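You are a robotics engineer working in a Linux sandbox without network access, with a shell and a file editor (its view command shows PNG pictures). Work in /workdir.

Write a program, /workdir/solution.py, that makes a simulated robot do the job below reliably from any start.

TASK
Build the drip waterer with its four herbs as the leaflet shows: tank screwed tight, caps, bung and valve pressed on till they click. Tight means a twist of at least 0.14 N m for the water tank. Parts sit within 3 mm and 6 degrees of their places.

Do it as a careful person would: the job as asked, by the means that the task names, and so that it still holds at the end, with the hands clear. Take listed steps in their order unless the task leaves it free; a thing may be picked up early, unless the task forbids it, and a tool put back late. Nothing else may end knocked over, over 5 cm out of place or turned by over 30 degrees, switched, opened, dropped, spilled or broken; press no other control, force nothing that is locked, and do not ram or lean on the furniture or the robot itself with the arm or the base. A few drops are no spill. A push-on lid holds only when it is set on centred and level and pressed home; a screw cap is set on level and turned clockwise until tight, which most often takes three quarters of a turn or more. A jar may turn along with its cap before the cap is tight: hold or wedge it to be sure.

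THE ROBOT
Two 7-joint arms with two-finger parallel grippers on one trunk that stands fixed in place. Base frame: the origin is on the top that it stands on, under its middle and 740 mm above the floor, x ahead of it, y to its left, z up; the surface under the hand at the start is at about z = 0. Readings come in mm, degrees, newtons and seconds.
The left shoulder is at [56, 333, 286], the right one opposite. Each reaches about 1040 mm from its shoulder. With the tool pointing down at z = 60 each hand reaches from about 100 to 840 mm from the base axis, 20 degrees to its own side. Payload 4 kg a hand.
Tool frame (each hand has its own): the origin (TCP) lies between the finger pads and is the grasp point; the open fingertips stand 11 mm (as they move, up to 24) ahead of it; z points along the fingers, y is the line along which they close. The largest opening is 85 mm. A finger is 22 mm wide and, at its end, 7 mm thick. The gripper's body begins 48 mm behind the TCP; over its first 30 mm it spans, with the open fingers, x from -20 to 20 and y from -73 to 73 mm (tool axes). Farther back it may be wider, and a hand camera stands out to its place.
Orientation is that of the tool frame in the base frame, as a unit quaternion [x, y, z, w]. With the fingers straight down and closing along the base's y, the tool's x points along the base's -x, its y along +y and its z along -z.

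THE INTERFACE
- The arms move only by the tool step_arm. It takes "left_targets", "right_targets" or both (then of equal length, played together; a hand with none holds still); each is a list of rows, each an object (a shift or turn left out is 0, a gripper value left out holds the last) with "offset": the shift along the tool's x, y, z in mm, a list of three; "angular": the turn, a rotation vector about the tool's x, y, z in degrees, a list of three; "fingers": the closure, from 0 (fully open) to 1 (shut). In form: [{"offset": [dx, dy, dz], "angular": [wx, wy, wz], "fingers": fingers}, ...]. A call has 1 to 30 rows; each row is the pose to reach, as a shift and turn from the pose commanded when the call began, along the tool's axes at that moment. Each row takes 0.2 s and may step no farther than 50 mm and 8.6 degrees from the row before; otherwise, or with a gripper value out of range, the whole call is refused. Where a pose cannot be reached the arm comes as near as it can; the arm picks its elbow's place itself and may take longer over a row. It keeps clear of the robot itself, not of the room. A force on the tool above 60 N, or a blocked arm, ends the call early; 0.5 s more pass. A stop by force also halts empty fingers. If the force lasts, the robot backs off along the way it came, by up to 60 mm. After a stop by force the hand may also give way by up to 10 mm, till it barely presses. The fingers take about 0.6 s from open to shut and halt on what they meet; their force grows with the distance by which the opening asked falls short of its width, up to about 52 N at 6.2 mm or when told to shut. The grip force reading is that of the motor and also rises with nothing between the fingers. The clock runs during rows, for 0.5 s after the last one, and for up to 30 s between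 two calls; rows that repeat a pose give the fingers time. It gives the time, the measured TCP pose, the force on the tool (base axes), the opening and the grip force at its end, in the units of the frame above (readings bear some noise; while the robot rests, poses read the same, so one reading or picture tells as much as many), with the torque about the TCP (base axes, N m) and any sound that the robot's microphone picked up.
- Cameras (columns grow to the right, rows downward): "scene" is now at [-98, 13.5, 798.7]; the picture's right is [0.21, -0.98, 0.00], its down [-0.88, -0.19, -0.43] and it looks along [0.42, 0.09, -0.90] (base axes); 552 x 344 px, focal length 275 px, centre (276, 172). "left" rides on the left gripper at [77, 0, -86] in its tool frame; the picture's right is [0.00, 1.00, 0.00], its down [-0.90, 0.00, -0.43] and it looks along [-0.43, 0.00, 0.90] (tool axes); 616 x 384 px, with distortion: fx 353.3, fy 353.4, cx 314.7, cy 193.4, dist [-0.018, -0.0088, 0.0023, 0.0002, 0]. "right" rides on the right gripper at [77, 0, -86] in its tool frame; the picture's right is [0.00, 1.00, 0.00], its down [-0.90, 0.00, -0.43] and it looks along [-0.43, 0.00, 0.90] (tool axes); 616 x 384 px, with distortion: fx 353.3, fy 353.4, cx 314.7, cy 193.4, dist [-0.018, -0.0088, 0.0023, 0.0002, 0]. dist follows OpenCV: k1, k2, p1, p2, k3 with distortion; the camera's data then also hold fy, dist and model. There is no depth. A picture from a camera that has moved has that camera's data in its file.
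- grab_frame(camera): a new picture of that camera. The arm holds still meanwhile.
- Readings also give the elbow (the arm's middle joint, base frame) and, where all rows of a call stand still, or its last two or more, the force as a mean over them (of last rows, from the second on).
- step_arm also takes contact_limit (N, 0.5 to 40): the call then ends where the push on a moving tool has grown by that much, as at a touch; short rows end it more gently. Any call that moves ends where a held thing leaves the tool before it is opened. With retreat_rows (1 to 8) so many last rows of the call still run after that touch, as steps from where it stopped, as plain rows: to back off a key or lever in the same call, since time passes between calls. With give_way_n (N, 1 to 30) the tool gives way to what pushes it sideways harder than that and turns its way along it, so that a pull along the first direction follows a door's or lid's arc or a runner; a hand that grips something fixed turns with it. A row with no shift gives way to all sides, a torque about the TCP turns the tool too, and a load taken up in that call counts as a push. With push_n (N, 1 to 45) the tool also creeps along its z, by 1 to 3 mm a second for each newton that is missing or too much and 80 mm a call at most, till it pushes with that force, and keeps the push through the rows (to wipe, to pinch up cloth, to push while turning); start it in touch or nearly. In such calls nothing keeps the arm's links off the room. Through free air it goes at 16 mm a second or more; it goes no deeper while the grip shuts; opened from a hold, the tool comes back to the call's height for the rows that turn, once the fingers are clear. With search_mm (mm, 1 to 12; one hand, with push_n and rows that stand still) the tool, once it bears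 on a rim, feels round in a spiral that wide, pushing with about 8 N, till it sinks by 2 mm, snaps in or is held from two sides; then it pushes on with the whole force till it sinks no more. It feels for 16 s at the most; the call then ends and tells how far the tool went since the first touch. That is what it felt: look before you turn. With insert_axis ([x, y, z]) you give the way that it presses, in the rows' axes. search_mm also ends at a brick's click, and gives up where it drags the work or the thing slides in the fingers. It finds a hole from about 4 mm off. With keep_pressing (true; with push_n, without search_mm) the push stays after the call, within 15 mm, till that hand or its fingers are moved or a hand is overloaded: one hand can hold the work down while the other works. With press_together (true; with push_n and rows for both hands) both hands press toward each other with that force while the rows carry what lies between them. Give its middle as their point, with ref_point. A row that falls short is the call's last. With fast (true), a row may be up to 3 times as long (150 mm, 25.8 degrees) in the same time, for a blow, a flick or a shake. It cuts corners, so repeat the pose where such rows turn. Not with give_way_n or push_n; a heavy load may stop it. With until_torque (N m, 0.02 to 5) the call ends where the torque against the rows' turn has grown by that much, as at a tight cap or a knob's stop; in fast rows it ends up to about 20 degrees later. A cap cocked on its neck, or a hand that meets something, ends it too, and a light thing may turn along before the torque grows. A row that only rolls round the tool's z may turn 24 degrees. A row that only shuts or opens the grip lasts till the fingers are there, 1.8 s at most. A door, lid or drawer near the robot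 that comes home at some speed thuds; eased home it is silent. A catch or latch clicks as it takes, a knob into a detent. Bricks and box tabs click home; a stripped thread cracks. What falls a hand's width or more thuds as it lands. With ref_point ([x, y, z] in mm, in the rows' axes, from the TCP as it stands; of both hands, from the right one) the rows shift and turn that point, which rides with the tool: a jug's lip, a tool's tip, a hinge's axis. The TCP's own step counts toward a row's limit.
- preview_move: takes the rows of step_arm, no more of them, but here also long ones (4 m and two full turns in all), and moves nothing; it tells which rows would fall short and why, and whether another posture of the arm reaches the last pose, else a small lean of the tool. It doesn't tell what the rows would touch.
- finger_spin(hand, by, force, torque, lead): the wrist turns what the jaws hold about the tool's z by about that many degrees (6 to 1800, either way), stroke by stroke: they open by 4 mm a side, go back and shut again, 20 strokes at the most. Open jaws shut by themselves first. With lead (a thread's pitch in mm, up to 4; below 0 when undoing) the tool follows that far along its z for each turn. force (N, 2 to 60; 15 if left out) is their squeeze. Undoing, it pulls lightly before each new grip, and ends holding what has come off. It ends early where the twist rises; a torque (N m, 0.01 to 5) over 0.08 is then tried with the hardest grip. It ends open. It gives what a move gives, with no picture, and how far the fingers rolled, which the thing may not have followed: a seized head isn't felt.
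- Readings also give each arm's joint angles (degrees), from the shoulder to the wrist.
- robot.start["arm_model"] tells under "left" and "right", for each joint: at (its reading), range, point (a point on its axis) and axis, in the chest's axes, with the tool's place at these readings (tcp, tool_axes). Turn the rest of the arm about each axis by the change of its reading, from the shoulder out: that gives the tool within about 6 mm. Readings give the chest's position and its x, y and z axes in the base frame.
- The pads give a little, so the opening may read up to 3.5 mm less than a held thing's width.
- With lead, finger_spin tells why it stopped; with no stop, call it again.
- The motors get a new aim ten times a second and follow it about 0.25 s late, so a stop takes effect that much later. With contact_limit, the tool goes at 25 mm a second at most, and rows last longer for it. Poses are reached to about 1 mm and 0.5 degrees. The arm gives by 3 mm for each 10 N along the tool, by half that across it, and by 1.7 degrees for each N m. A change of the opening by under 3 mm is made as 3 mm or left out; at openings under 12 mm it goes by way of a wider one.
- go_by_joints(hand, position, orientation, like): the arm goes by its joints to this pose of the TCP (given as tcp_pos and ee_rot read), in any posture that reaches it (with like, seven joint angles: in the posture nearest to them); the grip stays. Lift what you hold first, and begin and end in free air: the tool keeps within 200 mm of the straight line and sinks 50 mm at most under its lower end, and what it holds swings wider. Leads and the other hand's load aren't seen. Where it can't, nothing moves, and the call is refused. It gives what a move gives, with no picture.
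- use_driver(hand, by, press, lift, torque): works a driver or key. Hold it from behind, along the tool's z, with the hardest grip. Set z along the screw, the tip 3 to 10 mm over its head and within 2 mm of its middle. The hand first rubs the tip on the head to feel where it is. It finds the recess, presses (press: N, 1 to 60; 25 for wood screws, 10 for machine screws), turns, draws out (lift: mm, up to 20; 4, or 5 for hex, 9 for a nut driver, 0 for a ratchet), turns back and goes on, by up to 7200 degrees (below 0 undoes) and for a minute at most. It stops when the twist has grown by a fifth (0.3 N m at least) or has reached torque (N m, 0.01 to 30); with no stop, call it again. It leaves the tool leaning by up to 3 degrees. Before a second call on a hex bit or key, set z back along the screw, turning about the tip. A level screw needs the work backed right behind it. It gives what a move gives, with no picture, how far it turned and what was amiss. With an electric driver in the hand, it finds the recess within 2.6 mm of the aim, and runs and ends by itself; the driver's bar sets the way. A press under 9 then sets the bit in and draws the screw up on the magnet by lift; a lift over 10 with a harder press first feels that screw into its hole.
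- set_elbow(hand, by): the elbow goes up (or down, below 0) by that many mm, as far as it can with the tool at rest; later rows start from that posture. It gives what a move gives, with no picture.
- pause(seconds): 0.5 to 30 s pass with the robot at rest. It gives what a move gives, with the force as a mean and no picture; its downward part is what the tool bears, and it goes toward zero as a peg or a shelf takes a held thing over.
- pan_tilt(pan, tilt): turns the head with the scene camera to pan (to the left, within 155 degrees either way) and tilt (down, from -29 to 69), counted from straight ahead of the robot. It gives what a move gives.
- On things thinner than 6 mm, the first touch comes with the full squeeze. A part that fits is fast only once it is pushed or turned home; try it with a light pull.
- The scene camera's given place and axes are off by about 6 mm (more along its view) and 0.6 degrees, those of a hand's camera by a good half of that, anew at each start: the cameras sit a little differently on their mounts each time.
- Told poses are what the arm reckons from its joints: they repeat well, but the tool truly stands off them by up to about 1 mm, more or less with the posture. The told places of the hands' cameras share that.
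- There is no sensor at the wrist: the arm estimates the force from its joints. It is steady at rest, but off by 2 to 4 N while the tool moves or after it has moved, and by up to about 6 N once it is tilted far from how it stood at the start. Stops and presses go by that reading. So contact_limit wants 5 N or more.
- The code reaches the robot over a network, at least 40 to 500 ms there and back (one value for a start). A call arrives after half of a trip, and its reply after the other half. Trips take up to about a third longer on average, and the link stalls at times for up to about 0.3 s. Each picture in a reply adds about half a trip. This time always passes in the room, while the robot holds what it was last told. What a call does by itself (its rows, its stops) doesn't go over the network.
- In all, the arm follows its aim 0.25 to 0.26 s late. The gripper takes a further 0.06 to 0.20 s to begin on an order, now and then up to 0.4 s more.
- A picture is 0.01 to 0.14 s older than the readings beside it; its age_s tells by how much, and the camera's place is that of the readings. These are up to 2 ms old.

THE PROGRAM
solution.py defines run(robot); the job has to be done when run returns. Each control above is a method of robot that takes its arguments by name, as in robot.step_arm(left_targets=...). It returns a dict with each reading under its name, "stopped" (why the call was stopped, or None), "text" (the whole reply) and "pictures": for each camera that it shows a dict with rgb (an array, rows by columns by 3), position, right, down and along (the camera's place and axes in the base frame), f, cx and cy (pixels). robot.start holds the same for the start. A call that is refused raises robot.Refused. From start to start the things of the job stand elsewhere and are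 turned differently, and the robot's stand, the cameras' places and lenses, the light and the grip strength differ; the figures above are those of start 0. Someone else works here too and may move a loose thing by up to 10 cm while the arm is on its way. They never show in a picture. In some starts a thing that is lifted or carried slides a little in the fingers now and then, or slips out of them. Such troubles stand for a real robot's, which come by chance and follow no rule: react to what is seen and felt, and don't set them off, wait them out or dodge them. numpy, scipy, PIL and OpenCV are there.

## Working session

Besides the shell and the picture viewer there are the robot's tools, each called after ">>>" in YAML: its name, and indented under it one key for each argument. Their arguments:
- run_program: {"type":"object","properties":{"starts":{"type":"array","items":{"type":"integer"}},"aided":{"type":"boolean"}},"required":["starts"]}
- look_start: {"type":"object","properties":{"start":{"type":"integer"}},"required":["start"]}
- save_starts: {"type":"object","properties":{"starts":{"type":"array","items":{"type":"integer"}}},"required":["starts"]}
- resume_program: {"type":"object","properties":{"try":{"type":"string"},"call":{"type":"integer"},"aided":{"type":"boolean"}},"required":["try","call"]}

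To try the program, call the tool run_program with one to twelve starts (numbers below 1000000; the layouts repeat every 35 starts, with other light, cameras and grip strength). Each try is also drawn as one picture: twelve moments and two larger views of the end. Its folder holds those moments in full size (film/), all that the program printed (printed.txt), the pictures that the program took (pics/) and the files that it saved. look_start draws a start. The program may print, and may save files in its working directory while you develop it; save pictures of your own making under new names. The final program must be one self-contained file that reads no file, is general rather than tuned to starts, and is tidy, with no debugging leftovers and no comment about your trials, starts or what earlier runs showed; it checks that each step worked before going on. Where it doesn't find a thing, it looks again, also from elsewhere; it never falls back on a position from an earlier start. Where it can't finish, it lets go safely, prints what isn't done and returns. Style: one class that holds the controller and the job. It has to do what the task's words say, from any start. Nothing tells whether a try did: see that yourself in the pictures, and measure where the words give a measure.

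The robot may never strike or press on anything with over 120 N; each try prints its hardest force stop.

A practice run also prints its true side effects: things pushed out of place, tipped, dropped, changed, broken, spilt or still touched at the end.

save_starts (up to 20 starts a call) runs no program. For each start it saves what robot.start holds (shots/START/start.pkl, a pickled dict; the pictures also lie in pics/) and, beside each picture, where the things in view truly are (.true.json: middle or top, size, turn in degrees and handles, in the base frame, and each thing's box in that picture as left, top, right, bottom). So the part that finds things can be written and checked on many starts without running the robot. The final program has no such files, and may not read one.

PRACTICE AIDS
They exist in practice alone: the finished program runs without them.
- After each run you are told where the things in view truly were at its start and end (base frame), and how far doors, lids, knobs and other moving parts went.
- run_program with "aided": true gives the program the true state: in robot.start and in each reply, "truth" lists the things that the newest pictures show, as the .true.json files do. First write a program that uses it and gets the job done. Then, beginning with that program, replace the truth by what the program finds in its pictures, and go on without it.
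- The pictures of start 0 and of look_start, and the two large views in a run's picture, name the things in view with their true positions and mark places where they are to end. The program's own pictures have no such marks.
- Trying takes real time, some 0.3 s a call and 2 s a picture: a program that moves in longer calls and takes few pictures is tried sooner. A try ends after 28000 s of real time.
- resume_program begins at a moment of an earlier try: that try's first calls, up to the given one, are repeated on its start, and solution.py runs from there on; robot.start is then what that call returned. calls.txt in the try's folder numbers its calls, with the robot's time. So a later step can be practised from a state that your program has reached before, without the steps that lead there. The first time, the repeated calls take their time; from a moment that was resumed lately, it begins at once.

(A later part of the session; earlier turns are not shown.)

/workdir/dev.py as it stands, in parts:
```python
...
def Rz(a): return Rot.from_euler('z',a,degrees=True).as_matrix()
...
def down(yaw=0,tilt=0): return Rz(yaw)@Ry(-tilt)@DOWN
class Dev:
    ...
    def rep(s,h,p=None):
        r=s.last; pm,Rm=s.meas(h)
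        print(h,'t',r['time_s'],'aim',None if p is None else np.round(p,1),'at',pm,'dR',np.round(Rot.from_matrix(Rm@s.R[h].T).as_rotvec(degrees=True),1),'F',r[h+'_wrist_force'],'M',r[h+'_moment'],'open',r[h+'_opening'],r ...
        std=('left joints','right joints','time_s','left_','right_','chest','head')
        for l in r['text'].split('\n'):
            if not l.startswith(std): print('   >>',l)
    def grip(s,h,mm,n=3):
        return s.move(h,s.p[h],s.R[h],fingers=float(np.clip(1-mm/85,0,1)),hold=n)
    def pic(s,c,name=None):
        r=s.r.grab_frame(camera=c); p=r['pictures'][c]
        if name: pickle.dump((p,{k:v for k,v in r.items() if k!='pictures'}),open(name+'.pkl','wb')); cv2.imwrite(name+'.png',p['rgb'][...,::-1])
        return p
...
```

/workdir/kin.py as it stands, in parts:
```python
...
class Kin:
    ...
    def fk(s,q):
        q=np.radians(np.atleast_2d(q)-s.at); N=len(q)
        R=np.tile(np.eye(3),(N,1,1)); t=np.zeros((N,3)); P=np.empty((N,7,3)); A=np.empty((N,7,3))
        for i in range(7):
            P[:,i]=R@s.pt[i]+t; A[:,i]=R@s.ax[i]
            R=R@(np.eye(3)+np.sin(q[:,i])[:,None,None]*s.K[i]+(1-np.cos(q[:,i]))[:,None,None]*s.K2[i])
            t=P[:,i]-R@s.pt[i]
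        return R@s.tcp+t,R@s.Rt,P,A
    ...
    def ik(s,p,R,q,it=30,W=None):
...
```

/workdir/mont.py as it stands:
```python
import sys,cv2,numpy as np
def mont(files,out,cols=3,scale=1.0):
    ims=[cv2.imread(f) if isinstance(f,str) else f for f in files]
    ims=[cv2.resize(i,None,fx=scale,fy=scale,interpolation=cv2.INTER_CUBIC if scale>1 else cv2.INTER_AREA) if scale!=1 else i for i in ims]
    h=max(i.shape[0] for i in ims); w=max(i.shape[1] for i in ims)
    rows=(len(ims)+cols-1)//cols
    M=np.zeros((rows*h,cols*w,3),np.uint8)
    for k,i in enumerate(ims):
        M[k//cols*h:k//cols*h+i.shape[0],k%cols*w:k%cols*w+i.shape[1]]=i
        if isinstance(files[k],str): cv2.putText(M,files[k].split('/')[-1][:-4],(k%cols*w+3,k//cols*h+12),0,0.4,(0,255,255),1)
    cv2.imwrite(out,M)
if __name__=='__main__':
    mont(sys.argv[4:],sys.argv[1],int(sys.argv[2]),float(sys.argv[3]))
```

```bash
cd /workdir; grep -E "^GO|REFUSED" runs/006_start8/printed.txt; grep -A22 -m1 "^GO" runs/006_start8/printed.txt | tail -8; grep step runs/006_start8/printed.txt | awk '{print}' | cut -c1-200 | head -60; ls -la --time-style=full-iso runs/006_start8 | head
```

```text
GO dq [  11.   -7.   -8.   19.   30.  -15. -205.] err [ 4.3 -0.2  4.4  0.1 -0.3 -0.1  0.4] perr [-0.4 -0.3 -0.1] dt 11.1 len 49.0 dev 11.0 sink 3.0
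GO dq [-12. -10.  56.  -6. -17.  -9. -48.] err [ 0.7 -0.2  0.5 -0.1  0.2  0.2  0. ] perr [-0.3  0.2 -0.2] dt 3.4 len 295.0 dev 28.0 sink 0.0
GO dq [-50.  25. -31. -26. -33.  32. -54.] err [ 4.6  0.1  5.5  0.  -0.6  0.3  1.1] perr [0.3 0.6 0.1] dt 3.4 len 93.0 dev 16.0 sink 0.0
GO dq [ 23. -25. -21.  38.  36. -35. 104.] err [-0.4 -0.1 -0.3  0.2 -0.  -0.2  0.2] perr [-0.5  0.3  0.4] dt 6.0 len 118.0 dev 6.0 sink 0.0
GO dq [ 40.   5.  46.   1. -41.   2.  76.] err [-6.7  0.4 -6.  -0.1 -0.6  0.3  0.5] perr [-0.3  0.1 -0.1] dt 4.6 len 169.0 dev 21.0 sink 13.0
GO dq [  -1.   -2.  -12.    0.   36.  -22. -124.] err [ 2.9  0.2  2.9 -0.3  0.   0.4  0.3] perr [ 0.5  0.1 -0.2] dt 7.0 len 160.0 dev 20.0 sink 14.0
GO dq [-27.  -2. -35.  -3.   0.  15.  57.] err [ 7.9 -0.2  7.3  0.1  0.4  0.2 -0.5] perr [-0.3 -0.1  0.2] dt 3.6 len 96.0 dev 2.0 sink 0.0
GO dq [-45.  13. -20.  -2. -16. -17. 140.] err [ 0.6 -0.2  0.8  0.4 -0.4 -0.3  0. ] perr [-0.1 -0.5 -0.2] dt 7.9 len 182.0 dev 18.0 sink 0.0
GO dq [ 25. -20.   7.  22.  23. -11. -45.] err [ 0.2  0.1  0.3 -0.1 -0.1  0.1  0.4] perr [-0.4  0.3  0.2] dt 3.0 len 107.0 dev 8.0 sink 1.0
GO dq [ 14.  21.  24. -24. -28.  28. -93.] err [-0.9  0.1 -1.1 -0.3  0.2  0.2 -0.3] perr [0.3 0.1 0.1] dt 5.4 len 96.0 dev 9.0 sink 8.0
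GO dq [ -24.  -16.  -13.   25.    4.  -18. -110.] err [ 0.7 -0.   0.4 -0.1  0.3  0.1 -0.1] perr [0.1 0.2 0.2] dt 6.3 len 122.0 dev 8.0 sink 0.0
GO dq [ 86.  -4.  22.  10.  37. -11.  -6.] err [-9.4  0.7 -8.3 -0.2 -1.1 -0.4  0.7] perr [ 0.5 -0.3  0.3] dt 4.5 len 226.0 dev 14.0 sink 2.0
GO dq [ 26. -27.  47. -17.  -6.  26. 104.] err [-0.5  0.4 -0.1  0.2 -0.1 -0.2  0. ] perr [-0.1  0.   0.2] dt 6.0 len 249.0 dev 37.0 sink 0.0
GO dq [-29.  36. -54. -10.   8.  -3. 102.] err [-1.2 -0.3 -1.8  0.2  0.4 -0.2 -0.4] perr [ 0.1  0.2 -0.1] dt 5.9 len 260.0 dev 50.0 sink 0.0
GO dq [ 13.  -6. -46.   7.   3.   5. -32.] err [ 0.7  0.   0.7 -0.1  0.   0.   0.2] perr [-0.1 -0.2 -0.1] dt 3.0 len 343.0 dev 40.0 sink 2.0
GO dq [-43.  -9.  35.   6. -14.   3.  26.] err [-1.3 -0.  -1.5 -0.   0.1  0.  -0.2] perr [-0.4 -0.1 -0.1] dt 2.7 len 401.0 dev 55.0 sink 0.0
GO dq [ -3. -24. -46.  27. -16. -34. -53.] err [ 2.3  0.4  1.2  0.1  1.  -0.2 -1.4] perr [-0.2  0.3 -0.2] dt 3.5 len 336.0 dev 37.0 sink 0.0
GO dq [ -14.   20.   30.  -20.   -5.   29. -142.] err [-4.5  0.3 -3.8 -0.2 -0.3  0.3  0.9] perr [ 0.1  0.4 -0.7] dt 7.8 len 194.0 dev 14.0 sink 0.0
GO dq [ 26.  14.  12.  -5.  -7.   1. -27.] err [-0.3  0.2 -0.4 -0.2  0.   0.2 -0.1] perr [-0.1  0.  -0. ] dt 2.1 len 110.0 dev 6.0 sink 0.0
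GO dq [ 17.   0.   0.  -4.  45. -13.  55.] err [-3.8 -0.1 -4.7 -0.1  0.8  0.2 -0.6] perr [-0.5 -0.5  0.3] dt 3.5 len 169.0 dev 30.0 sink 24.0
GO dq [ 79. -37.  41.  14.  26.   3. 141.] err [-3.2  2.1  0.3 -0.1 -2.2 -2.2  2.3] perr [-0.2  0.3  0.2] dt 7.9 len 141.0 dev 41.0 sink 0.0
GO dq [ -79.   12.  -85.  -24.  -31.   17. -137.] err [18.5 -0.5 18.1  0.7  0.3 -0.1 -0.1] perr [ 0.1 -0.1 -0.6] dt 7.6 len 237.0 dev 26.0 sink 0.0
GO dq [-59.  14.  43.  -1. -46.   9.  -3.] err [-0.4 -0.  -0.5  0.   0.1 -0.1 -0.1] perr [-0.4  0.1 -0.4] dt 3.4 len 477.0 dev 61.0 sink 10.0
GO dq [ 22. -23. -37.   3.  51.  10.  63.] err [ 5.7 -0.3  5.1  0.1  0.4  0.1 -0.3] perr [-0.5  0.4  0.6] dt 4.0 len 267.0 dev 37.0 sink 0.0
GO dq [ 11.  -7.  19.  20.  15. -24.  46.] err [ 0.1 -0.1  0.2 -0.1 -0.1 -0.   0.2] perr [-0.2  0.3  0.5] dt 3.1 len 144.0 dev 5.0 sink 0.0
GO dq [-19. -15.  22.   4. -30.  -2.   1.] err [-0.5  0.2 -0.2 -0.1 -0.3  0.   0.3] perr [ 0.2  0.4 -0. ] dt 2.3 len 123.0 dev 12.0 sink 0.0
GO dq [ 55. -12.  10.   2.  47.   1. 115.] err [-1.9  0.7 -0.  -0.2 -1.6 -0.9  2. ] perr [ 0.7  0.  -0.1] dt 6.6 len 66.0 dev 16.0 sink 8.0
GO dq [19. 11. 20. -6.  5. 21. 21.] err [-0.8  0.3 -0.3  0.  -0.3 -0.3  0.3] perr [ 0.3 -0.1 -0.3] dt 1.9 len 73.0 dev 12.0 sink 1.0
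GO dq [-12.  10. -35.  10.   0.   2. -34.] err [-0.1  0.1 -0.4  0.2  0.2  0.1 -0.2] perr [-0.2 -0.2 -0.2] dt 2.5 len 119.0 dev 8.0 sink 0.0
GO dq [-13.   1.   8.  -0.   7. -22. -51.] err [-2.8  0.2 -2.1 -0.1 -0.4 -0.5  0.8] perr [ 0.4 -0.1  0.3] dt 3.3 len 118.0 dev 8.0 sink 4.0
GO dq [ 32.  21.  69. -19. -74.  23. 141.] err [ 0.9 -0.1  0.9  0.1  0.2 -0.1 -0.1] perr [-0.3  0.6 -0.2] dt 7.9 len 287.0 dev 77.0 sink 58.0
GO dq [-38. -21. -73.   7.  49. -13. -48.] err [ 0.1  0.   0.1 -0.2 -0.1  0.3 -0. ] perr [-0.4  0.3  0.2] dt 4.1 len 138.0 dev 32.0 sink 23.0
GO dq [ -1.  17.  36. -12.  -3. -13.  70.] err [-1.2  0.  -1.2  0.   0.1 -0.1  0. ] perr [ 0.3  0.1 -0.2] dt 4.3 len 251.0 dev 23.0 sink 1.0
GO dq [  6. -18.  23.  22. -10. -13.  98.] err [-0.7  0.1 -0.5  0.  -0.2 -0.   0.2] perr [ 0.2 -0.1 -0.7] dt 5.7 len 135.0 dev 9.0 sink 0.0
GO dq [  14.    3.  -19.  -12.   21.   32. -123.] err [-7.5  0.2 -6.7  0.  -0.7 -0.4  0.8] perr [-0.  -0.1 -0.2] dt 7.0 len 140.0 dev 17.0 sink 0.0
GO dq [-29.  11. -42. -11.  -8.  10. -30.] err [ 0.4 -0.1  0.6 -0.  -0.1  0.1  0.1] perr [-0.1  0.3  0.3] dt 2.6 len 115.0 dev 3.0 sink 0.0
GO dq [ -28.  -26.    7.   32.  -20.  -26. -118.] err [ 0.3 -0.1 -0.   0.   0.2 -0.2 -0.3] perr [-0.1 -0.  -0.1] dt 6.7 len 111.0 dev 6.0 sink 0.0
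GO dq [ 49.  25. -41. -36.  45.  21.  61.] err [ 1.2 -0.3  2.  -0.2 -0.7 -0.2  0.3] perr [ 0.3 -0.3  0.4] dt 3.8 len 371.0 dev 35.0 sink 0.0
GO dq [-65.   3.  10.  10. -39.  -4.  85.] err [-1.3  0.6 -2.5 -0.2  1.2 -0.  -0.9] perr [-0.1  0.1  0. ] dt 5.0 len 372.0 dev 36.0 sink 0.0
GO dq [ 17. -41.  36.  39. -12. -29. 104.] err [ 0.5  0.2  0.1 -0.3  0.4  0.2 -0.8] perr [-0.1  0.   0.4] dt 6.0 len 109.0 dev 17.0 sink 6.0
right_grip_force: 0.0
right_joint angles: [-83.1, 4.8, 7.5, 94.4, -0.7, 80.8, -89.4]
right_elbow: [59.0, -366.1, 705.1]
chest position: [0.0, 0.2, 285.7]
chest axes: [[1.0, 0.0, 0.0], [0.0, 1.0, 0.0], [0.0, 0.0, 1.0]]
head pan, tilt: [-43.2, 57.3]
   step [-37.  18. -26.] q0 [ 33.   -0.5  -6.7  97.   30.5  79.5 -45.9] dq [ 1.  -4.9 -0.3  9.3  0.  -3.1 25.8] vs minnorm [-0.4  0.  -0.1 -0.1 -0.2  0.   0.5] perr [0.3 0.  0.1]
   step [  3. -16.  -6.] q0 [ 34.   -5.4  -7.  106.3  30.5  76.4 -20.1] dq [ -1.3   2.1  -3.6  -0.6   0.6  -0.2 -41.1] vs minnorm [-0.4  0.  -0.4  0.   0.2 -0.1 -0.3] perr [ 0.4  0.2 -0.3]
   step [-37.  18. -26.] q0 [ 33.   -0.5  -6.7  97.   30.5  79.5 -45.9] dq [ 1.  -4.9 -0.3  9.3  0.  -3.1 25.8] vs minnorm [-0.4  0.  -0.1 -0.1 -0.2  0.   0.5] perr [0.3 0.  0.1]
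   step [  3. -16.  -6.] q0 [ 34.   -5.4  -7.  106.3  30.5  76.4 -20.1] dq [ -1.3   2.1  -3.6  -0.6   0.6  -0.2 -41.1] vs minnorm [-0.4  0.  -0.4  0.   0.2 -0.1 -0.3] perr [ 0.4  0.2 -0.3]
   step [-30.  14.  12.] q0 [ 32.7  -3.3 -10.6 105.7  31.1  76.2 -61.2] dq [ 0.8 -4.9 -0.1  1.7 -1.7  3.  10.7] vs minnorm [-0.3 -0.2 -0.  -0.1 -0.3 -0.   0.5] perr [-0.4 -0.1  0.4]
   step [0. 0. 0.] q0 [ 22.4 -18.1  45.5 101.8  13.   70.  -98.4] dq [ 0.   0.  -0.1  0.   0.1  0.   0. ] vs minnorm [ 0.1  0.   0.2 -0.1 -0.   0.1  0.4] perr [-0.3  0.2 -0.3]
   step [  0.   0. -80.] q0 [ 22.4 -18.1  45.4 101.8  13.1  70.  -98.4] dq [  0.9   1.6   5.4  13.4  -0.2 -15.3   1.4] vs minnorm [ 0.4  0.1  0.4 -0.2 -0.1  0.1  0.5] perr [ 0.4  0.1 -0.4]
   step [ 0.  0. 80.] q0 [ 23.3 -16.5  50.8 115.2  12.9  54.7 -97. ] dq [ -1.   -1.7  -5.5 -13.4   0.2  15.3  -1.4] vs minnorm [-0.  -0.1  0.  -0.1 -0.1  0.1  0.4] perr [-0.2  0.2  0.4]
   step [-39.  29.  38.] q0 [ -23.2    7.    20.2   75.9  -20.   101.9 -151.1] dq [-5.  -0.4  3.4 -6.7 -0.4  9.   5.1] vs minnorm [ 0.2 -0.2  0.1  0.2 -0.  -0.2 -0.2] perr [-0.1 -0.2  0.3]
   step [ 37. -28.  38.] q0 [ -28.2    6.6   23.6   69.2  -20.4  110.9 -146. ] dq [  0.6   3.   -6.5 -11.   -1.6   5.4 -10.1] vs minnorm [-3.1 -0.2 -4.6 -0.1  1.1 -0.3 -1.1] perr [-0.2 -0.8  0.4]
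   step [31. 26. -2.] q0 [ -27.6    9.6   17.1   58.2  -22.   116.3 -156.1] dq [-7.9  6.4 -9.1 -8.5  0.1  1.4 -1.7] vs minnorm [-5.3  0.  -9.  -0.5  2.7  0.7 -2.2] perr [0.2 0.2 0.6]
   step [0. 0. 0.] q0 [-12.8  -9.4 -12.8  87.4  14.2  82.3 -53.2] dq [0. 0. 0. 0. 0. 0. 0.] vs minnorm [-0.  -0.1  0.   0.2  0.1 -0.2  0.1] perr [-0.3  0.5  0.3]
   step [  0.   0. -80.] q0 [-12.8  -9.4 -12.8  87.4  14.2  82.3 -53.2] dq [ -0.1  -0.9  -0.5  15.3   0.9 -13.9  -4.1] vs minnorm [ 0.1 -0.1  0.   0.2  0.2 -0.1 -0. ] perr [-0.4  0.2 -0.2]
   step [ 0.  0. 80.] q0 [-12.9 -10.3 -13.3 102.7  15.1  68.4 -57.3] dq [  0.3   0.9   0.6 -15.4  -0.9  14.    4. ] vs minnorm [ 0.1 -0.1  0.1  0.1  0.  -0.1  0. ] perr [-0.4 -0.2  0.5]
   step [-18.  29.  31.] q0 [ 20.4  -4.3  27.6  88.3 -27.1  85.1  22.9] dq [ 3.8 -1.7  7.7 -4.6  0.8  7.3  1.7] vs minnorm [ 5.7 -0.4  4.6  0.1  0.8 -0.3 -1. ] perr [-0.1 -0.2 -0.3]
   step [-12.  40. -15.] q0 [ 24.2  -6.   35.3  83.7 -26.3  92.4  24.6] dq [ -5.5  -0.5   2.5   2.9  -0.4   1.4 -17.2] vs minnorm [-0.5 -0.  -0.4  0.  -0.  -0.  -0. ] perr [-0.2  0.2 -0.2]
   step [30. 25. 13.] q0 [ 18.7  -6.5  37.8  86.6 -26.7  93.8   7.4] dq [-2.   7.   6.8 -7.5 -5.1  6.1 43. ] vs minnorm [-0.6 -0.1 -0.7  0.2  0.1 -0.1  0.3] perr [-0.4 -0.3 -0.3]
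   step [0. 0. 0.] q0 [ 18.6  -0.9  35.6  79.1   3.9  78.4 -73.6] dq [0. 0. 0. 0. 0. 0. 0.] vs minnorm [-0.1  0.3  0.1 -0.3 -0.1  0.4  0.4] perr [ 0.5 -0.  -0.1]
   step [  0.   0. -80.] q0 [ 18.6  -0.9  35.6  79.1   3.9  78.4 -73.6] dq [ -0.7  -0.9  -1.2  15.6   1.1 -14.7  -1.8] vs minnorm [-0.8  0.3 -0.6 -0.2 -0.2  0.2  0.3] perr [ 0.5 -0.  -0.8]
   step [ 0.  0. 80.] q0 [ 17.9  -1.8  34.4  94.7   5.   63.7 -75.4] dq [ -0.6   0.6  -0.3 -15.3  -1.   14.4   1.7] vs minnorm [-0.7 -0.  -0.7 -0.   0.   0.1  0.2] perr [-0.4  0.1  0.1]
   step [-2. 33. 21.] q0 [ -1.6  -3.6   5.9  76.9   4.8  92.8 -17.7] dq [-2.9  1.5  4.  -5.3 -1.7  3.4  6.6] vs minnorm [-0.2  0.1  0.2  0.  -0.3 -0.   0. ] perr [ 0.3  0.1 -0.7]
   step [ 33. -30. -34.] q0 [ -4.5  -2.1   9.9  71.6   3.1  96.2 -11.1] dq [ 3.   2.3 -3.5  4.2  1.2 -6.1 -6.6] vs minnorm [-0.1  0.1  0.  -0.  -0.2  0.  -0. ] perr [-0.3 -0.4 -0.6]
   step [-34.  30.  11.] q0 [ -1.5   0.2   6.4  75.8   4.3  90.1 -17.7] dq [-2.9 -3.6  3.1  1.4 -1.   1.7  6.1] vs minnorm [-0.1  0.   0.1  0.  -0.3 -0.   0.1] perr [ 0.3 -0.  -0.1]
   step [0. 0. 0.] q0 [-49.1   9.1 -10.2  75.8 -12.8  74.6 128.7] dq [0. 0. 0. 0. 0. 0. 0.] vs minnorm [-0.  -0.2  0.   0.4 -0.2 -0.4 -0.1] perr [-0.  -0.6 -0.3]
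   step [  0.   0. -80.] q0 [-49.1   9.1 -10.2  75.8 -12.8  74.6 128.7] dq [ -0.5   0.4   0.   14.2  -1.6 -14.1   4.1] vs minnorm [ 0.  -0.2  0.4  0.4 -0.5 -0.3  0.2] perr [-0.5 -0.1 -0.1]
   step [ 0.  0. 80.] q0 [-49.6   9.5 -10.2  90.  -14.4  60.5 132.8] dq [  1.1  -0.1   0.6 -14.8   1.9  14.7  -3.9] vs minnorm [ 0.3  0.1  0.3 -0.2  0.2  0.2  0. ] perr [-0.  -0.1  0. ]
   step [-18. -25.  29.] q0 [-23.6 -10.7  -2.4  97.1  10.3  64.5  84.1] dq [ 1.9 -3.1 -1.6 -3.2  0.7  6.6  2.7] vs minnorm [ 0.3 -0.2  0.4  0.1 -0.1  0.   0.3] perr [-0.5 -0.5  0.3]
   step [ -1.  32. -33.] q0 [-21.7 -13.8  -4.   93.9  11.   71.1  86.8] dq [ 2.4  0.7  7.1  6.  -0.2 -7.4 19.3] vs minnorm [ 0.3 -0.1  0.3  0.3 -0.  -0.2  0.1] perr [-0.3 -0.  -0.6]
   step [-14. -26.  14.] q0 [-19.3 -13.1   3.1  99.9  10.8  63.7 106.1] dq [ -1.7  -2.9  -4.8  -0.8   0.4   3.9 -13.8] vs minnorm [ 0.2 -0.3  0.1  0.3  0.2 -0.4 -0.2] perr [-0.1  0.1  0.2]
   step [0. 0. 0.] q0 [ -8.2   5.   21.   75.3 -17.1  95.9  -0.6] dq [0.  0.  0.  0.  0.  0.  0.1] vs minnorm [ 0.   0.1  0.  -0.2  0.1  0.2 -0.1] perr [0.3 0.1 0.1]
   step [  0.   0. -80.] q0 [ -8.2   5.   21.   75.3 -17.1  95.9  -0.5] dq [  0.   -0.5  -0.7  15.3   0.2 -14.3   3.7] vs minnorm [-0.2  0.1 -0.2 -0.1  0.1  0.1 -0.1] perr [ 0.1  0.5 -0.3]
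   step [ 0.  0. 80.] q0 [ -8.2   4.5  20.3  90.6 -16.9  81.6   3.2] dq [ -0.3   0.4   0.3 -15.2  -0.1  14.3  -3.8] vs minnorm [-0.1  0.  -0.2 -0.1  0.2  0.2 -0.2] perr [-0.6  0.3 -0. ]
   step [-26.   7.  37.] q0 [ -31.5  -11.3    8.4  100.6  -12.4   78.1 -110.9] dq [-1.1 -1.8  2.8 -5.4  0.3  7.8  2.1] vs minnorm [-0.  -0.  -0.1  0.   0.2 -0.   0.1] perr [-0.4  0.2 -0. ]
   step [17. 38.  6.] q0 [ -32.6  -13.1   11.2   95.2  -12.1   85.9 -108.8] dq [-0.8  5.7  3.7 -5.6 -1.5  1.2  4.5] vs minnorm [ 0.   0.1  0.1 -0.2  0.2  0.2  0.2] perr [-0.2  0.6 -0. ]
   step [39. 27. 22.] q0 [ -33.4   -7.4   14.9   89.6  -13.6   87.1 -104.3] dq [  0.3   6.9   0.6 -10.2  -1.7   3.5  -0.8] vs minnorm [ 0.1  0.1  0.  -0.3  0.3  0.2  0. ] perr [ 0.1  0.2 -0.1]
   step [0. 0. 0.] q0 [  43.2   -3.8   29.2   88.9   20.3   78.8 -110.6] dq [0. 0. 0. 0. 0. 0. 0.] vs minnorm [-0.   0.  -0.  -0.   0.   0.  -0.3] perr [0.5 0.  0.2]
   step [  0.   0. -80.] q0 [  43.2   -3.8   29.2   88.9   20.3   78.8 -110.6] dq [ -1.7   0.6  -0.7  14.1   1.1 -13.9  -4.1] vs minnorm [-1.1 -0.  -1.  -0.  -0.1  0.1  0.2] perr [-0.4  0.   0.3]
   step [ 0.  0. 80.] q0 [  41.5   -3.2   28.5  103.    21.4   64.9 -114.7] dq [ -0.4  -0.6  -1.2 -14.1  -1.5  13.9   4.8] vs minnorm [-1.  -0.  -0.9  0.  -0.3  0.   0.3] perr [-0.6 -0.3  0.4]
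   step [-34.   4. -25.] q0 [ 66.6 -30.5  74.   71.8  13.7 104.8  -5.9] dq [-14.7   6.    3.5   7.3  -8.7  -4.1 -20.6] vs minnorm [ 0.2  0.2  0.6 -0.1 -0.2  0.1  0.4] perr [-0.1  0.2 -0.3]
   step [22. 26. -8.] q0 [ 51.9 -24.5  77.5  79.1   5.  100.7 -26.5] dq [  9.7   1.4  13.7  -3.5  -1.3  -0.8 -12. ] vs minnorm [ 0.5 -0.2  0.4 -0.2  0.1  0.2 -0.1] perr [ 0.1  0.3 -0.5]
   step [-18. -11.   6.] q0 [ 61.6 -23.1  91.2  75.6   3.7  99.9 -38.5] dq [-7.6  1.3 -5.8  1.8 -1.4  0.8  3.2] vs minnorm [ 0.1  0.   0.1 -0.1 -0.   0.  -0. ] perr [ 0.5 -0.   0.2]
   step [0. 0. 0.] q0 [23.3 14.4 29.5 67.3 10.4 97.9 66.1] dq [0.1 0.  0.1 0.  0.  0.  0. ] vs minnorm [ 0.1 -0.2  0.1  0.2 -0.1 -0.2  0.1] perr [-0.   0.1 -0. ]
   step [  0.   0. -80.] q0 [23.4 14.4 29.6 67.3 10.4 97.9 66.1] dq [  0.5  -0.2  -1.5  15.    0.6 -13.8  -4.6] vs minnorm [-0.6  0.  -0.9  0.   0.2  0.1 -0.2] perr [-0.3 -0.4 -0.8]
   step [ 0.  0. 80.] q0 [23.9 14.2 28.1 82.3 11.  84.1 61.5] dq [ -1.7   0.2  -0.2 -15.3  -0.2  14.1   4.2] vs minnorm [-0.6 -0.1 -0.9 -0.1  0.1  0.  -0.1] perr [-0.3 -0.   0.3]
   step [  1. -24.  22.] q0 [ 36.3   8.4 -17.2  74.1  14.3 102.9  34.4] dq [ 2.8  3.4 -0.9 -8.2  1.2  5.5 -2.2] vs minnorm [-0.1 -0.1 -0.1 -0.   0.1  0.1  0.1] perr [0.1 0.6 0.1]
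   step [ 29. -15.   1.] q0 [ 39.1  11.8 -18.1  65.9  15.5 108.4  32.2] dq [-0.1  4.8  0.5 -6.2  1.5  1.4  1.8] vs minnorm [-0.1  0.3 -0.1 -0.3  0.1  0.2  0.3] perr [ 0.8 -0.1 -0.3]
   step [  8.  18. -28.] q0 [ 39.   16.6 -17.6  59.7  17.  109.8  34. ] dq [-3.1 -2.4  0.4  8.3 -0.9 -6.5  1.4] vs minnorm [-0.   0.  -0.1 -0.   0.1  0.1  0.1] perr [-0.   0.4  0.1]
   step [0. 0. 0.] q0 [ -8.1   5.4  16.4  73.8   1.9 106.5  61. ] dq [ 0.1  0.  -0.1  0.   0.1  0.   0. ] vs minnorm [ 0.1 -0.  -0.1  0.   0.1  0.  -0.1] perr [-0.3 -0.3 -0.1]
   step [  0.   0. -80.] q0 [ -8.    5.4  16.3  73.8   2.  106.5  61. ] dq [ -0.1  -0.6  -0.7  15.4   0.1 -14.7  -1.1] vs minnorm [-0.2  0.1 -0.3  0.   0.1  0.  -0.1] perr [ 0.   0.  -0.6]
   step [ 0.  0. 80.] q0 [-8.1  4.8 15.6 89.2  2.1 91.8 59.9] dq [ -0.2   0.6   0.3 -15.4  -0.1  14.7   1. ] vs minnorm [-0.  -0.  -0.2  0.   0.1  0.  -0.1] perr [-0.3 -0.4  0.2]
   step [-40.  18.  14.] q0 [ -8.6 -18.7 -28.6 100.5 -13.1  72.7   6.3] dq [ 6.  -5.6  7.2  0.8 -0.2  5.1 13.2] vs minnorm [ 0.3 -0.2  0.2  0.2  0.1 -0.2 -0.1] perr [-0.5 -0.1  0.6]
   step [ 15.   7. -31.] q0 [ -2.6 -24.3 -21.4 101.3 -13.3  77.8  19.5] dq [ 4.7  2.   2.8  5.4  2.1 -6.6 13.1] vs minnorm [ 0.3  0.1  0.1  0.1  0.1 -0.   0. ] perr [-0.2 -0.4 -0.4]
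   step [-39. -25.  -6.] q0 [  2.1 -22.3 -18.6 106.7 -11.2  71.2  32.6] dq [ -4.2  -4.9  -7.5   1.6  -3.3   1.5 -12.8] vs minnorm [-1.  -0.2 -0.6 -0.  -0.4  0.1  0.6] perr [ 0.1 -0.2 -0.4]
   step [0. 0. 0.] q0 [ -20.4   -6.7    0.    87.8  -20.3  102.4 -120.8] dq [0. 0. 0. 0. 0. 0. 0.] vs minnorm [ 0.   0.1  0.  -0.1  0.1  0.1  0.2] perr [ 0.1  0.3 -0.7]
   step [  0.   0. -80.] q0 [ -20.4   -6.7    0.    87.8  -20.3  102.4 -120.8] dq [  4.2  -0.5   3.5  15.    0.8 -13.9   4. ] vs minnorm [ 4.5 -0.   3.7  0.   0.4 -0.1 -0.8] perr [-0.   0.1  0.1]
   step [ 0.  0. 80.] q0 [ -16.2   -7.2    3.5  102.8  -19.5   88.5 -116.8] dq [  0.2   0.1   0.  -14.8  -0.2  13.5  -5.1] vs minnorm [-0.  -0.1 -0.2  0.   0.3 -0.1 -0.2] perr [-0.3 -0.1 -0.2]
   step [ 24. -13. -20.] q0 [   9.2    7.2   15.5   83.1  -26.5  103.6 -148.6] dq [ 0.9  3.2 -0.7 -0.2 -0.8 -3.4 -0.1] vs minnorm [-0.   0.1 -0.1 -0.2  0.   0.2 -0. ] perr [ 0.1 -0.  -0.2]
   step [ 18.  -2. -28.] q0 [  10.1   10.4   14.8   82.9  -27.3  100.2 -148.7] dq [-0.2  2.9  0.   1.6 -0.5 -3.8  2.1] vs minnorm [-0.   0.2  0.  -0.1 -0.1  0.2 -0. ] perr [ 0.2 -0.2 -0.2]
   step [-33.  19.  29.] q0 [   9.9   13.3   14.8   84.5  -27.8   96.4 -146.6] dq [-1.4 -4.9  0.8  0.7  1.4  4.4  0.2] vs minnorm [-0.1  0.1 -0.  -0.1 -0.   0.1 -0. ] perr [0.6 0.4 0.3]
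   step [0. 0. 0.] q0 [ 21.6   8.5  11.   81.2  19.6  88.4 -92.5] dq [-0.1  0.1  0.1 -0.1 -0.1  0.   0.1] vs minnorm [-0.  -0.   0.  -0.  -0.1 -0.1  0.2] perr [0.3 0.5 0.5]
   step [  0.   0. -80.] q0 [ 21.5   8.6  11.1  81.1  19.5  88.4 -92.4] dq [  3.9   1.3   4.3  13.4  -0.2 -13.8  -4.5] vs minnorm [ 3.9 -0.   4.5  0.2 -0.7 -0.3  0.7] perr [-0.5 -0.5 -0.2]
   step [ 0.  0. 80.] q0 [ 25.4   9.9  15.4  94.5  19.3  74.6 -96.9] dq [ -0.2  -1.5   0.  -13.1  -0.5  13.5   5.1] vs minnorm [-0.1 -0.2 -0.3  0.1 -0.1 -0.1  0.1] perr [-0.2 -0.3  0.6]
total 1624
drwxr-xr-x 4 agent agent    4096 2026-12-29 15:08:19.153292271 +0000 .
drwxr-xr-x 6 agent agent    4096 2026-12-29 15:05:31.373285194 +0000 ..
-rw-r--r-- 1 agent agent    3441 1970-01-01 00:00:00.000000000 +0000 calls.txt
drwxr-xr-x 2 agent agent    4096 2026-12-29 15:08:19.137292270 +0000 film
-rw-r--r-- 1 agent agent 1536808 1970-01-01 00:00:00.000000000 +0000 film.png
-rw-r--r-- 1 agent agent   61391 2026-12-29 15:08:10.073291888 +0000 log.pkl
drwxr-xr-x 2 agent agent    4096 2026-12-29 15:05:31.638748771 +0000 pics
-rw-r--r-- 1 agent agent   29790 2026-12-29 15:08:10.445291904 +0000 printed.txt
-rw-r--r-- 1 agent agent    2424 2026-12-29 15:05:31.377560244 +0000 solution.py
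```

```bash
cd /workdir; cat >> kin.py <<'E'
    def setup(s):
        p,R,P,A=s.fk(np.zeros(7)); s.R0=R[0]
        s.sg=np.sign([A[0,i,2 if i%2==0 else 1] for i in range(7)])
        s.S=np.array([P[0,0,0],P[0,0,1],P[0,1,2]]); s.L1=P[0,3,2]-P[0,1,2]; s.L2=P[0,5,2]-P[0,3,2]; s.L3=p[0,2]-P[0,5,2]
    def seeds(s,p,R,sw):
        W=p-s.L3*R[:,2]-s.S; D=np.linalg.norm(W); u=W/D
        c=np.clip((D*D-s.L1**2-s.L2**2)/(2*s.L1*s.L2),-1,0.999); t4=np.arccos(c)
        al=np.arctan2(s.L2*np.sin(t4),s.L1+s.L2*c)
        v=np.array([0,0,1.])-u[2]*u; v/=np.linalg.norm(v); w=np.cross(u,v); out=[]
        for a in np.radians(sw):
            n=np.cos(a)*v+np.sin(a)*w; zu=np.cos(al)*u+np.sin(al)*n; xu=np.sin(al)*u-np.cos(al)*n
            Ru=np.stack([xu,np.cross(zu,xu),zu],1)
            e1=Rot.from_matrix(Ru).as_euler('ZYZ'); e2=Rot.from_matrix((Ru@Rot.from_euler('y',t4).as_matrix()).T@R@s.R0.T).as_euler('ZYZ')
            for f1 in (0,1):
                for f2 in (0,1):
                    a1=e1*[1,-1,1]+[np.pi,0,np.pi] if f1 else e1; a2=e2*[1,-1,1]+[np.pi,0,np.pi] if f2 else e2
                    out.append((np.degrees(np.r_[a1,t4,a2])*s.sg+180)%360-180)
        return np.array(out)
E
cat >> dev.py <<'E'
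    def go(s,h,p,R,wall=(740,-540)):
        from kin import Kin
        if not hasattr(s,'k'):
            s.k={x:Kin(s.r.start['arm_model'][x]) for x in('left','right')}
            for k in s.k.values(): k.setup()
        k=s.k[h]; q0=np.array(s.last[h+'_joint angles']); p=np.array(p,float)
        sw=np.arange(-75,76,15.)
        q,e=k.ik(p,R,k.seeds(p,R,sw),8); P=k.fk(q)[2]
        ok=(e<0.1)&(P[:,:,0].max(1)<wall[0]-80)&(P[:,:,1].min(1)>wall[1]+85)&np.all((q>k.lim[:,0]+4)&(q<k.lim[:,1]-4),1)
        if not ok.any(): print('NO IK',h,p); return False
        c=np.abs(q-q0).max(1)+np.abs(np.repeat(sw,4))+1e6*~ok; q=q[np.argmin(c)]
        try: s.last=s.r.go_by_joints(hand=h,position=list(p),orientation=list(Rot.from_matrix(R).as_quat()),like=list(q))
        except s.r.Refused as ex: print('REFUSED',ex); return False
        s.p[h],s.R[h]=p,R; s.rep(h,p); return True
    def aim(s,h,target,dist,yaw,pitch,name,uv=(0,-0.2),roll=0):
        R=down(yaw,pitch)@Rz(roll)
        al=np.array([-0.431,0,0.902]); dn=np.array([-0.902,0,-0.431])
        r=al+uv[1]*dn+uv[0]*np.array([0,1,0]); r/=np.linalg.norm(r)
        if s.go(h,np.array(target)-dist*(R@r)-R@np.array([77,0,-86.]),R): return s.pic(h,name)
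E
cat > solution.py <<'E'
import sys; sys.path.insert(0,'/workdir')
from dev import *
def run(robot):
    d=Dev(robot)
    d.go('right',[380,-200,330],down(0))
    d.aim('left',[380,-200,420],330,-90,64.5,'h_side',uv=(0,-0.15))
    d.go('right',[380,-200,330],down(-90))
    d.pic('left','h_front85'); d.pic('right','f85')
    for o in (60,40,20,0):
        d.grip('right',o); d.pic('left',f'h_front{o}'); d.pic('right',f'f{o}')
    d.go('right',[380,-200,330],down(0)); d.pic('left','h_side0')
    d.go('right',[380,-200,330],down(90)); d.pic('left','h_back0')
    d.grip('right',85)
    d.go('right',[380,-330,330],down(0))
    d.go('left',[380,150,250],down(0))
    B=[309,50,25]
    for n,(yaw,tilt,dist) in enumerate([(0,-20,300),(0,10,260),(-60,-15,260),(-60,20,260),(-120,0,280),(-170,-15,260),(-90,-25,230),(50,-15,280),(0,-5,200)]):
        d.aim('left',B,dist,yaw,tilt,f'base{n}')
    B=[317,294,25]
    for n,(yaw,tilt,dist) in enumerate([(0,-20,260),(-60,-15,220),(-90,20,220),(-130,-10,240),(-70,35,190)]):
        d.aim('left',B,dist,yaw,tilt,f'cross{n}')
    d.go('left',[380,300,300],down(0))
E
```

```text
(no output)
```

>>> run_program:
  starts: [2]

```text
start 2: the program ran to its end; ended at 139 s after 54 calls; force stops 0; side effects: none; picture: runs/007_start2/film.png
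truly, at the start (base frame, mm): waterer base middle [309.0, 50.0, 22.0], turned -90.0 degrees; square post middle [462.0, -255.0, 79.0], turned -90.0 degrees; pipe cross middle [317.0, 294.0, 21.0], turned -1.0 degrees; potted herb middle [52.0, -116.0, 42.0], turned -7.0 degrees; dripper middle [446.0, 100.0, 6.0], turned 139.0 degrees; potted herb middle [104.0, 59.0, 42.0], turned -163.0 degrees; dripper middle [240.0, -286.0, 6.0], turned 160.0 degrees; potted herb middle [298.0, -108.0, 42.0], turned -82.0 degrees; dripper middle [342.0, -200.0, 6.0], turned -171.0 degrees; potted herb middle [222.0, -205.0, 42.0], turned -166.0 degrees; dripper middle [508.0, -273.0, 6.0], turned 59.0 degrees; tank strainer middle [517.0, 329.0, 16.0], turned 4.0 degrees; tank lid middle [450.0, 203.0, 15.0], turned -87.0 degrees; dripper cap middle [323.0, -349.0, 10.0], turned 6.0 degrees; dripper cap middle [158.0, -239.0, 10.0], turned -15.0 degrees; dripper cap middle [292.0, -196.0, 10.0], turned 108.0 degrees
truly, at the end (base frame, mm): waterer base middle [309.0, 50.0, 22.0], turned -90.0 degrees; square post middle [462.0, -255.0, 79.0], turned -90.0 degrees; pipe cross middle [317.0, 294.0, 21.0], turned -1.0 degrees; potted herb middle [52.0, -116.0, 42.0], turned -7.0 degrees; dripper middle [446.0, 100.0, 6.0], turned 139.0 degrees; potted herb middle [104.0, 59.0, 42.0], turned -163.0 degrees; dripper middle [240.0, -286.0, 6.0], turned 160.0 degrees; potted herb middle [298.0, -108.0, 42.0], turned -82.0 degrees; dripper middle [342.0, -200.0, 6.0], turned -171.0 degrees; potted herb middle [222.0, -205.0, 42.0], turned -166.0 degrees; dripper middle [508.0, -273.0, 6.0], turned 59.0 degrees; tank strainer middle [517.0, 329.0, 16.0], turned 4.0 degrees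; tank lid middle [450.0, 203.0, 15.0], turned -87.0 degrees; dripper cap middle [323.0, -349.0, 10.0], turned 6.0 degrees; dripper cap middle [158.0, -239.0, 10.0], turned -15.0 degrees; dripper cap middle [292.0, -196.0, 10.0], turned 108.0 degrees
] open 85.1 0.1 stop None J [66.5, 35.0, 24.8, 86.3, 169.9, -76.2, 19.6] pics []
left t 80.4 aim [286.8  88.5 185.5] at [286.6  88.3 185.3] dR [ 0.1 -0.1 -0.2] F [0.5, -3.0, -0.2] M [0.32, 0.12, -0.07] open 85.1 0.1 stop None J [46.3, 1.9, 5.7, 135.1, 163.8, -24.8, 33.2] pics []
left t 84.9 aim [304.9  42.9 210.4] at [305.   42.8 210.3] dR [-0.3 -0.   0.1] F [-0.6, -0.7, -1.0] M [0.1, -0.03, 0.04] open 85.1 0.0 stop None J [79.9, 17.6, 39.2, 108.4, 166.8, -58.3, 84.9] pics []
left t 88.7 aim [254.2  40.3 182. ] at [254.5  41.  181.7] dR [-0.1  0.2  0.2] F [0.2, -0.3, -1.4] M [0.08, -0.05, 0.03] open 85.1 0.0 stop None J [122.8, 23.9, 71.9, 121.6, 166.3, -44.5, 125.3] pics []
left t 94.4 aim [309.  -26.4 140.5] at [308.8 -26.4 140.1] dR [-0.2  0.2 -0. ] F [1.7, -1.1, -0.1] M [0.22, 0.29, 0.17] open 85.1 0.0 stop None J [84.9, 47.3, 40.8, 82.0, 166.8, -79.5, 45.4] pics []
left t 101.8 aim [344.9  92.8 202. ] at [344.7  92.5 201.8] dR [-0.  -0.2 -0. ] F [-1.2, -0.9, -0.8] M [0.05, -0.03, 0.09] open 85.1 0.0 stop None J [30.1, 17.4, 3.2, 109.0, 161.8, -58.4, -66.8] pics []
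left t 105.8 aim [346.1  50.  130. ] at [346.4  49.8 130.2] dR [ 0.1  0.2 -0. ] F [0.8, -0.4, 0.2] M [0.01, 0.19, -0.09] open 85.1 0.0 stop None J [62.3, 29.6, 29.3, 107.2, 158.6, -52.8, -21.8] pics []
left t 109.2 aim [386.1 294.  176.5] at [386.2 294.  176.9] dR [-0.  -0.1 -0.1] F [0.6, -1.0, -0.3] M [0.15, 0.11, 0.02] open 85.1 0.0 stop None J [25.6, 28.0, 29.9, 102.8, 167.2, -73.2, 9.8] pics []
left t 113.5 aim [344.5 246.3 142. ] at [344.6 246.4 142.6] dR [-0.2  0.2  0.1] F [1.8, 0.1, -1.0] M [0.09, 0.28, 0.08] open 85.1 0.0 stop None J [67.0, 30.0, 58.7, 119.0, 163.0, -56.0, 61.2] pics []
left t 118.2 aim [317.  316.  152.4] at [316.8 315.7 152.4] dR [0.1 0.  0.1] F [0.7, 0.4, -0.5] M [-0.16, 0.23, -0.07] open 85.1 0.1 stop None J [111.3, -18.0, 125.1, 133.4, 173.0, -41.3, 109.8] pics []
left t 121.7 aim [289.2 260.9 166.3] at [288.7 260.8 165.8] dR [ 0.2 -0.3  0.1] F [1.9, 0.1, -0.3] M [0.15, 0.26, 0.11] open 85.1 0.1 stop None J [110.1, 20.6, 101.5, 138.2, 162.7, -41.8, 133.6] pics []
left t 131.2 aim [306.2 323.6 122.8] at [306.3 323.8 122.7] dR [-0.1  0.1 -0.2] F [-1.2, 1.1, 0.1] M [-0.11, -0.02, 0.04] open 85.1 0.0 stop None J [-67.0, 25.9, -33.4, 140.6, 141.9, -33.3, 140.3] pics []
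left t 139.3 aim [380. 300. 300.] at [380.2 299.8 299.5] dR [ 0.   0.  -0.2] F [0.7, -2.6, 0.9] M [0.49, 0.15, 0.04] open 85.1 0.1 stop None J [-111.3, -13.4, -99.9, 103.4, 166.2, -74.7, 15.0] pics []
```

```bash
cd /workdir; d=runs/007_start2; grep -E "NO IK|REFUSED|>>" $d/printed.txt; python3 - <<'E'
import cv2
from mont import mont
d='runs/007_start2/'
def L(n):
    im=cv2.imread(d+n+'.png')[::-1,::-1]
    return (255*(im/255.)**0.55).astype('uint8')
mont([L(n) for n in 'h_side h_side0 h_back0 h_front85 h_front60 h_front40 h_front20 h_front0 f60 f40 f20 f0'.split()],'tmp/a.png',3,1)
E
```

```text
(no output)
```

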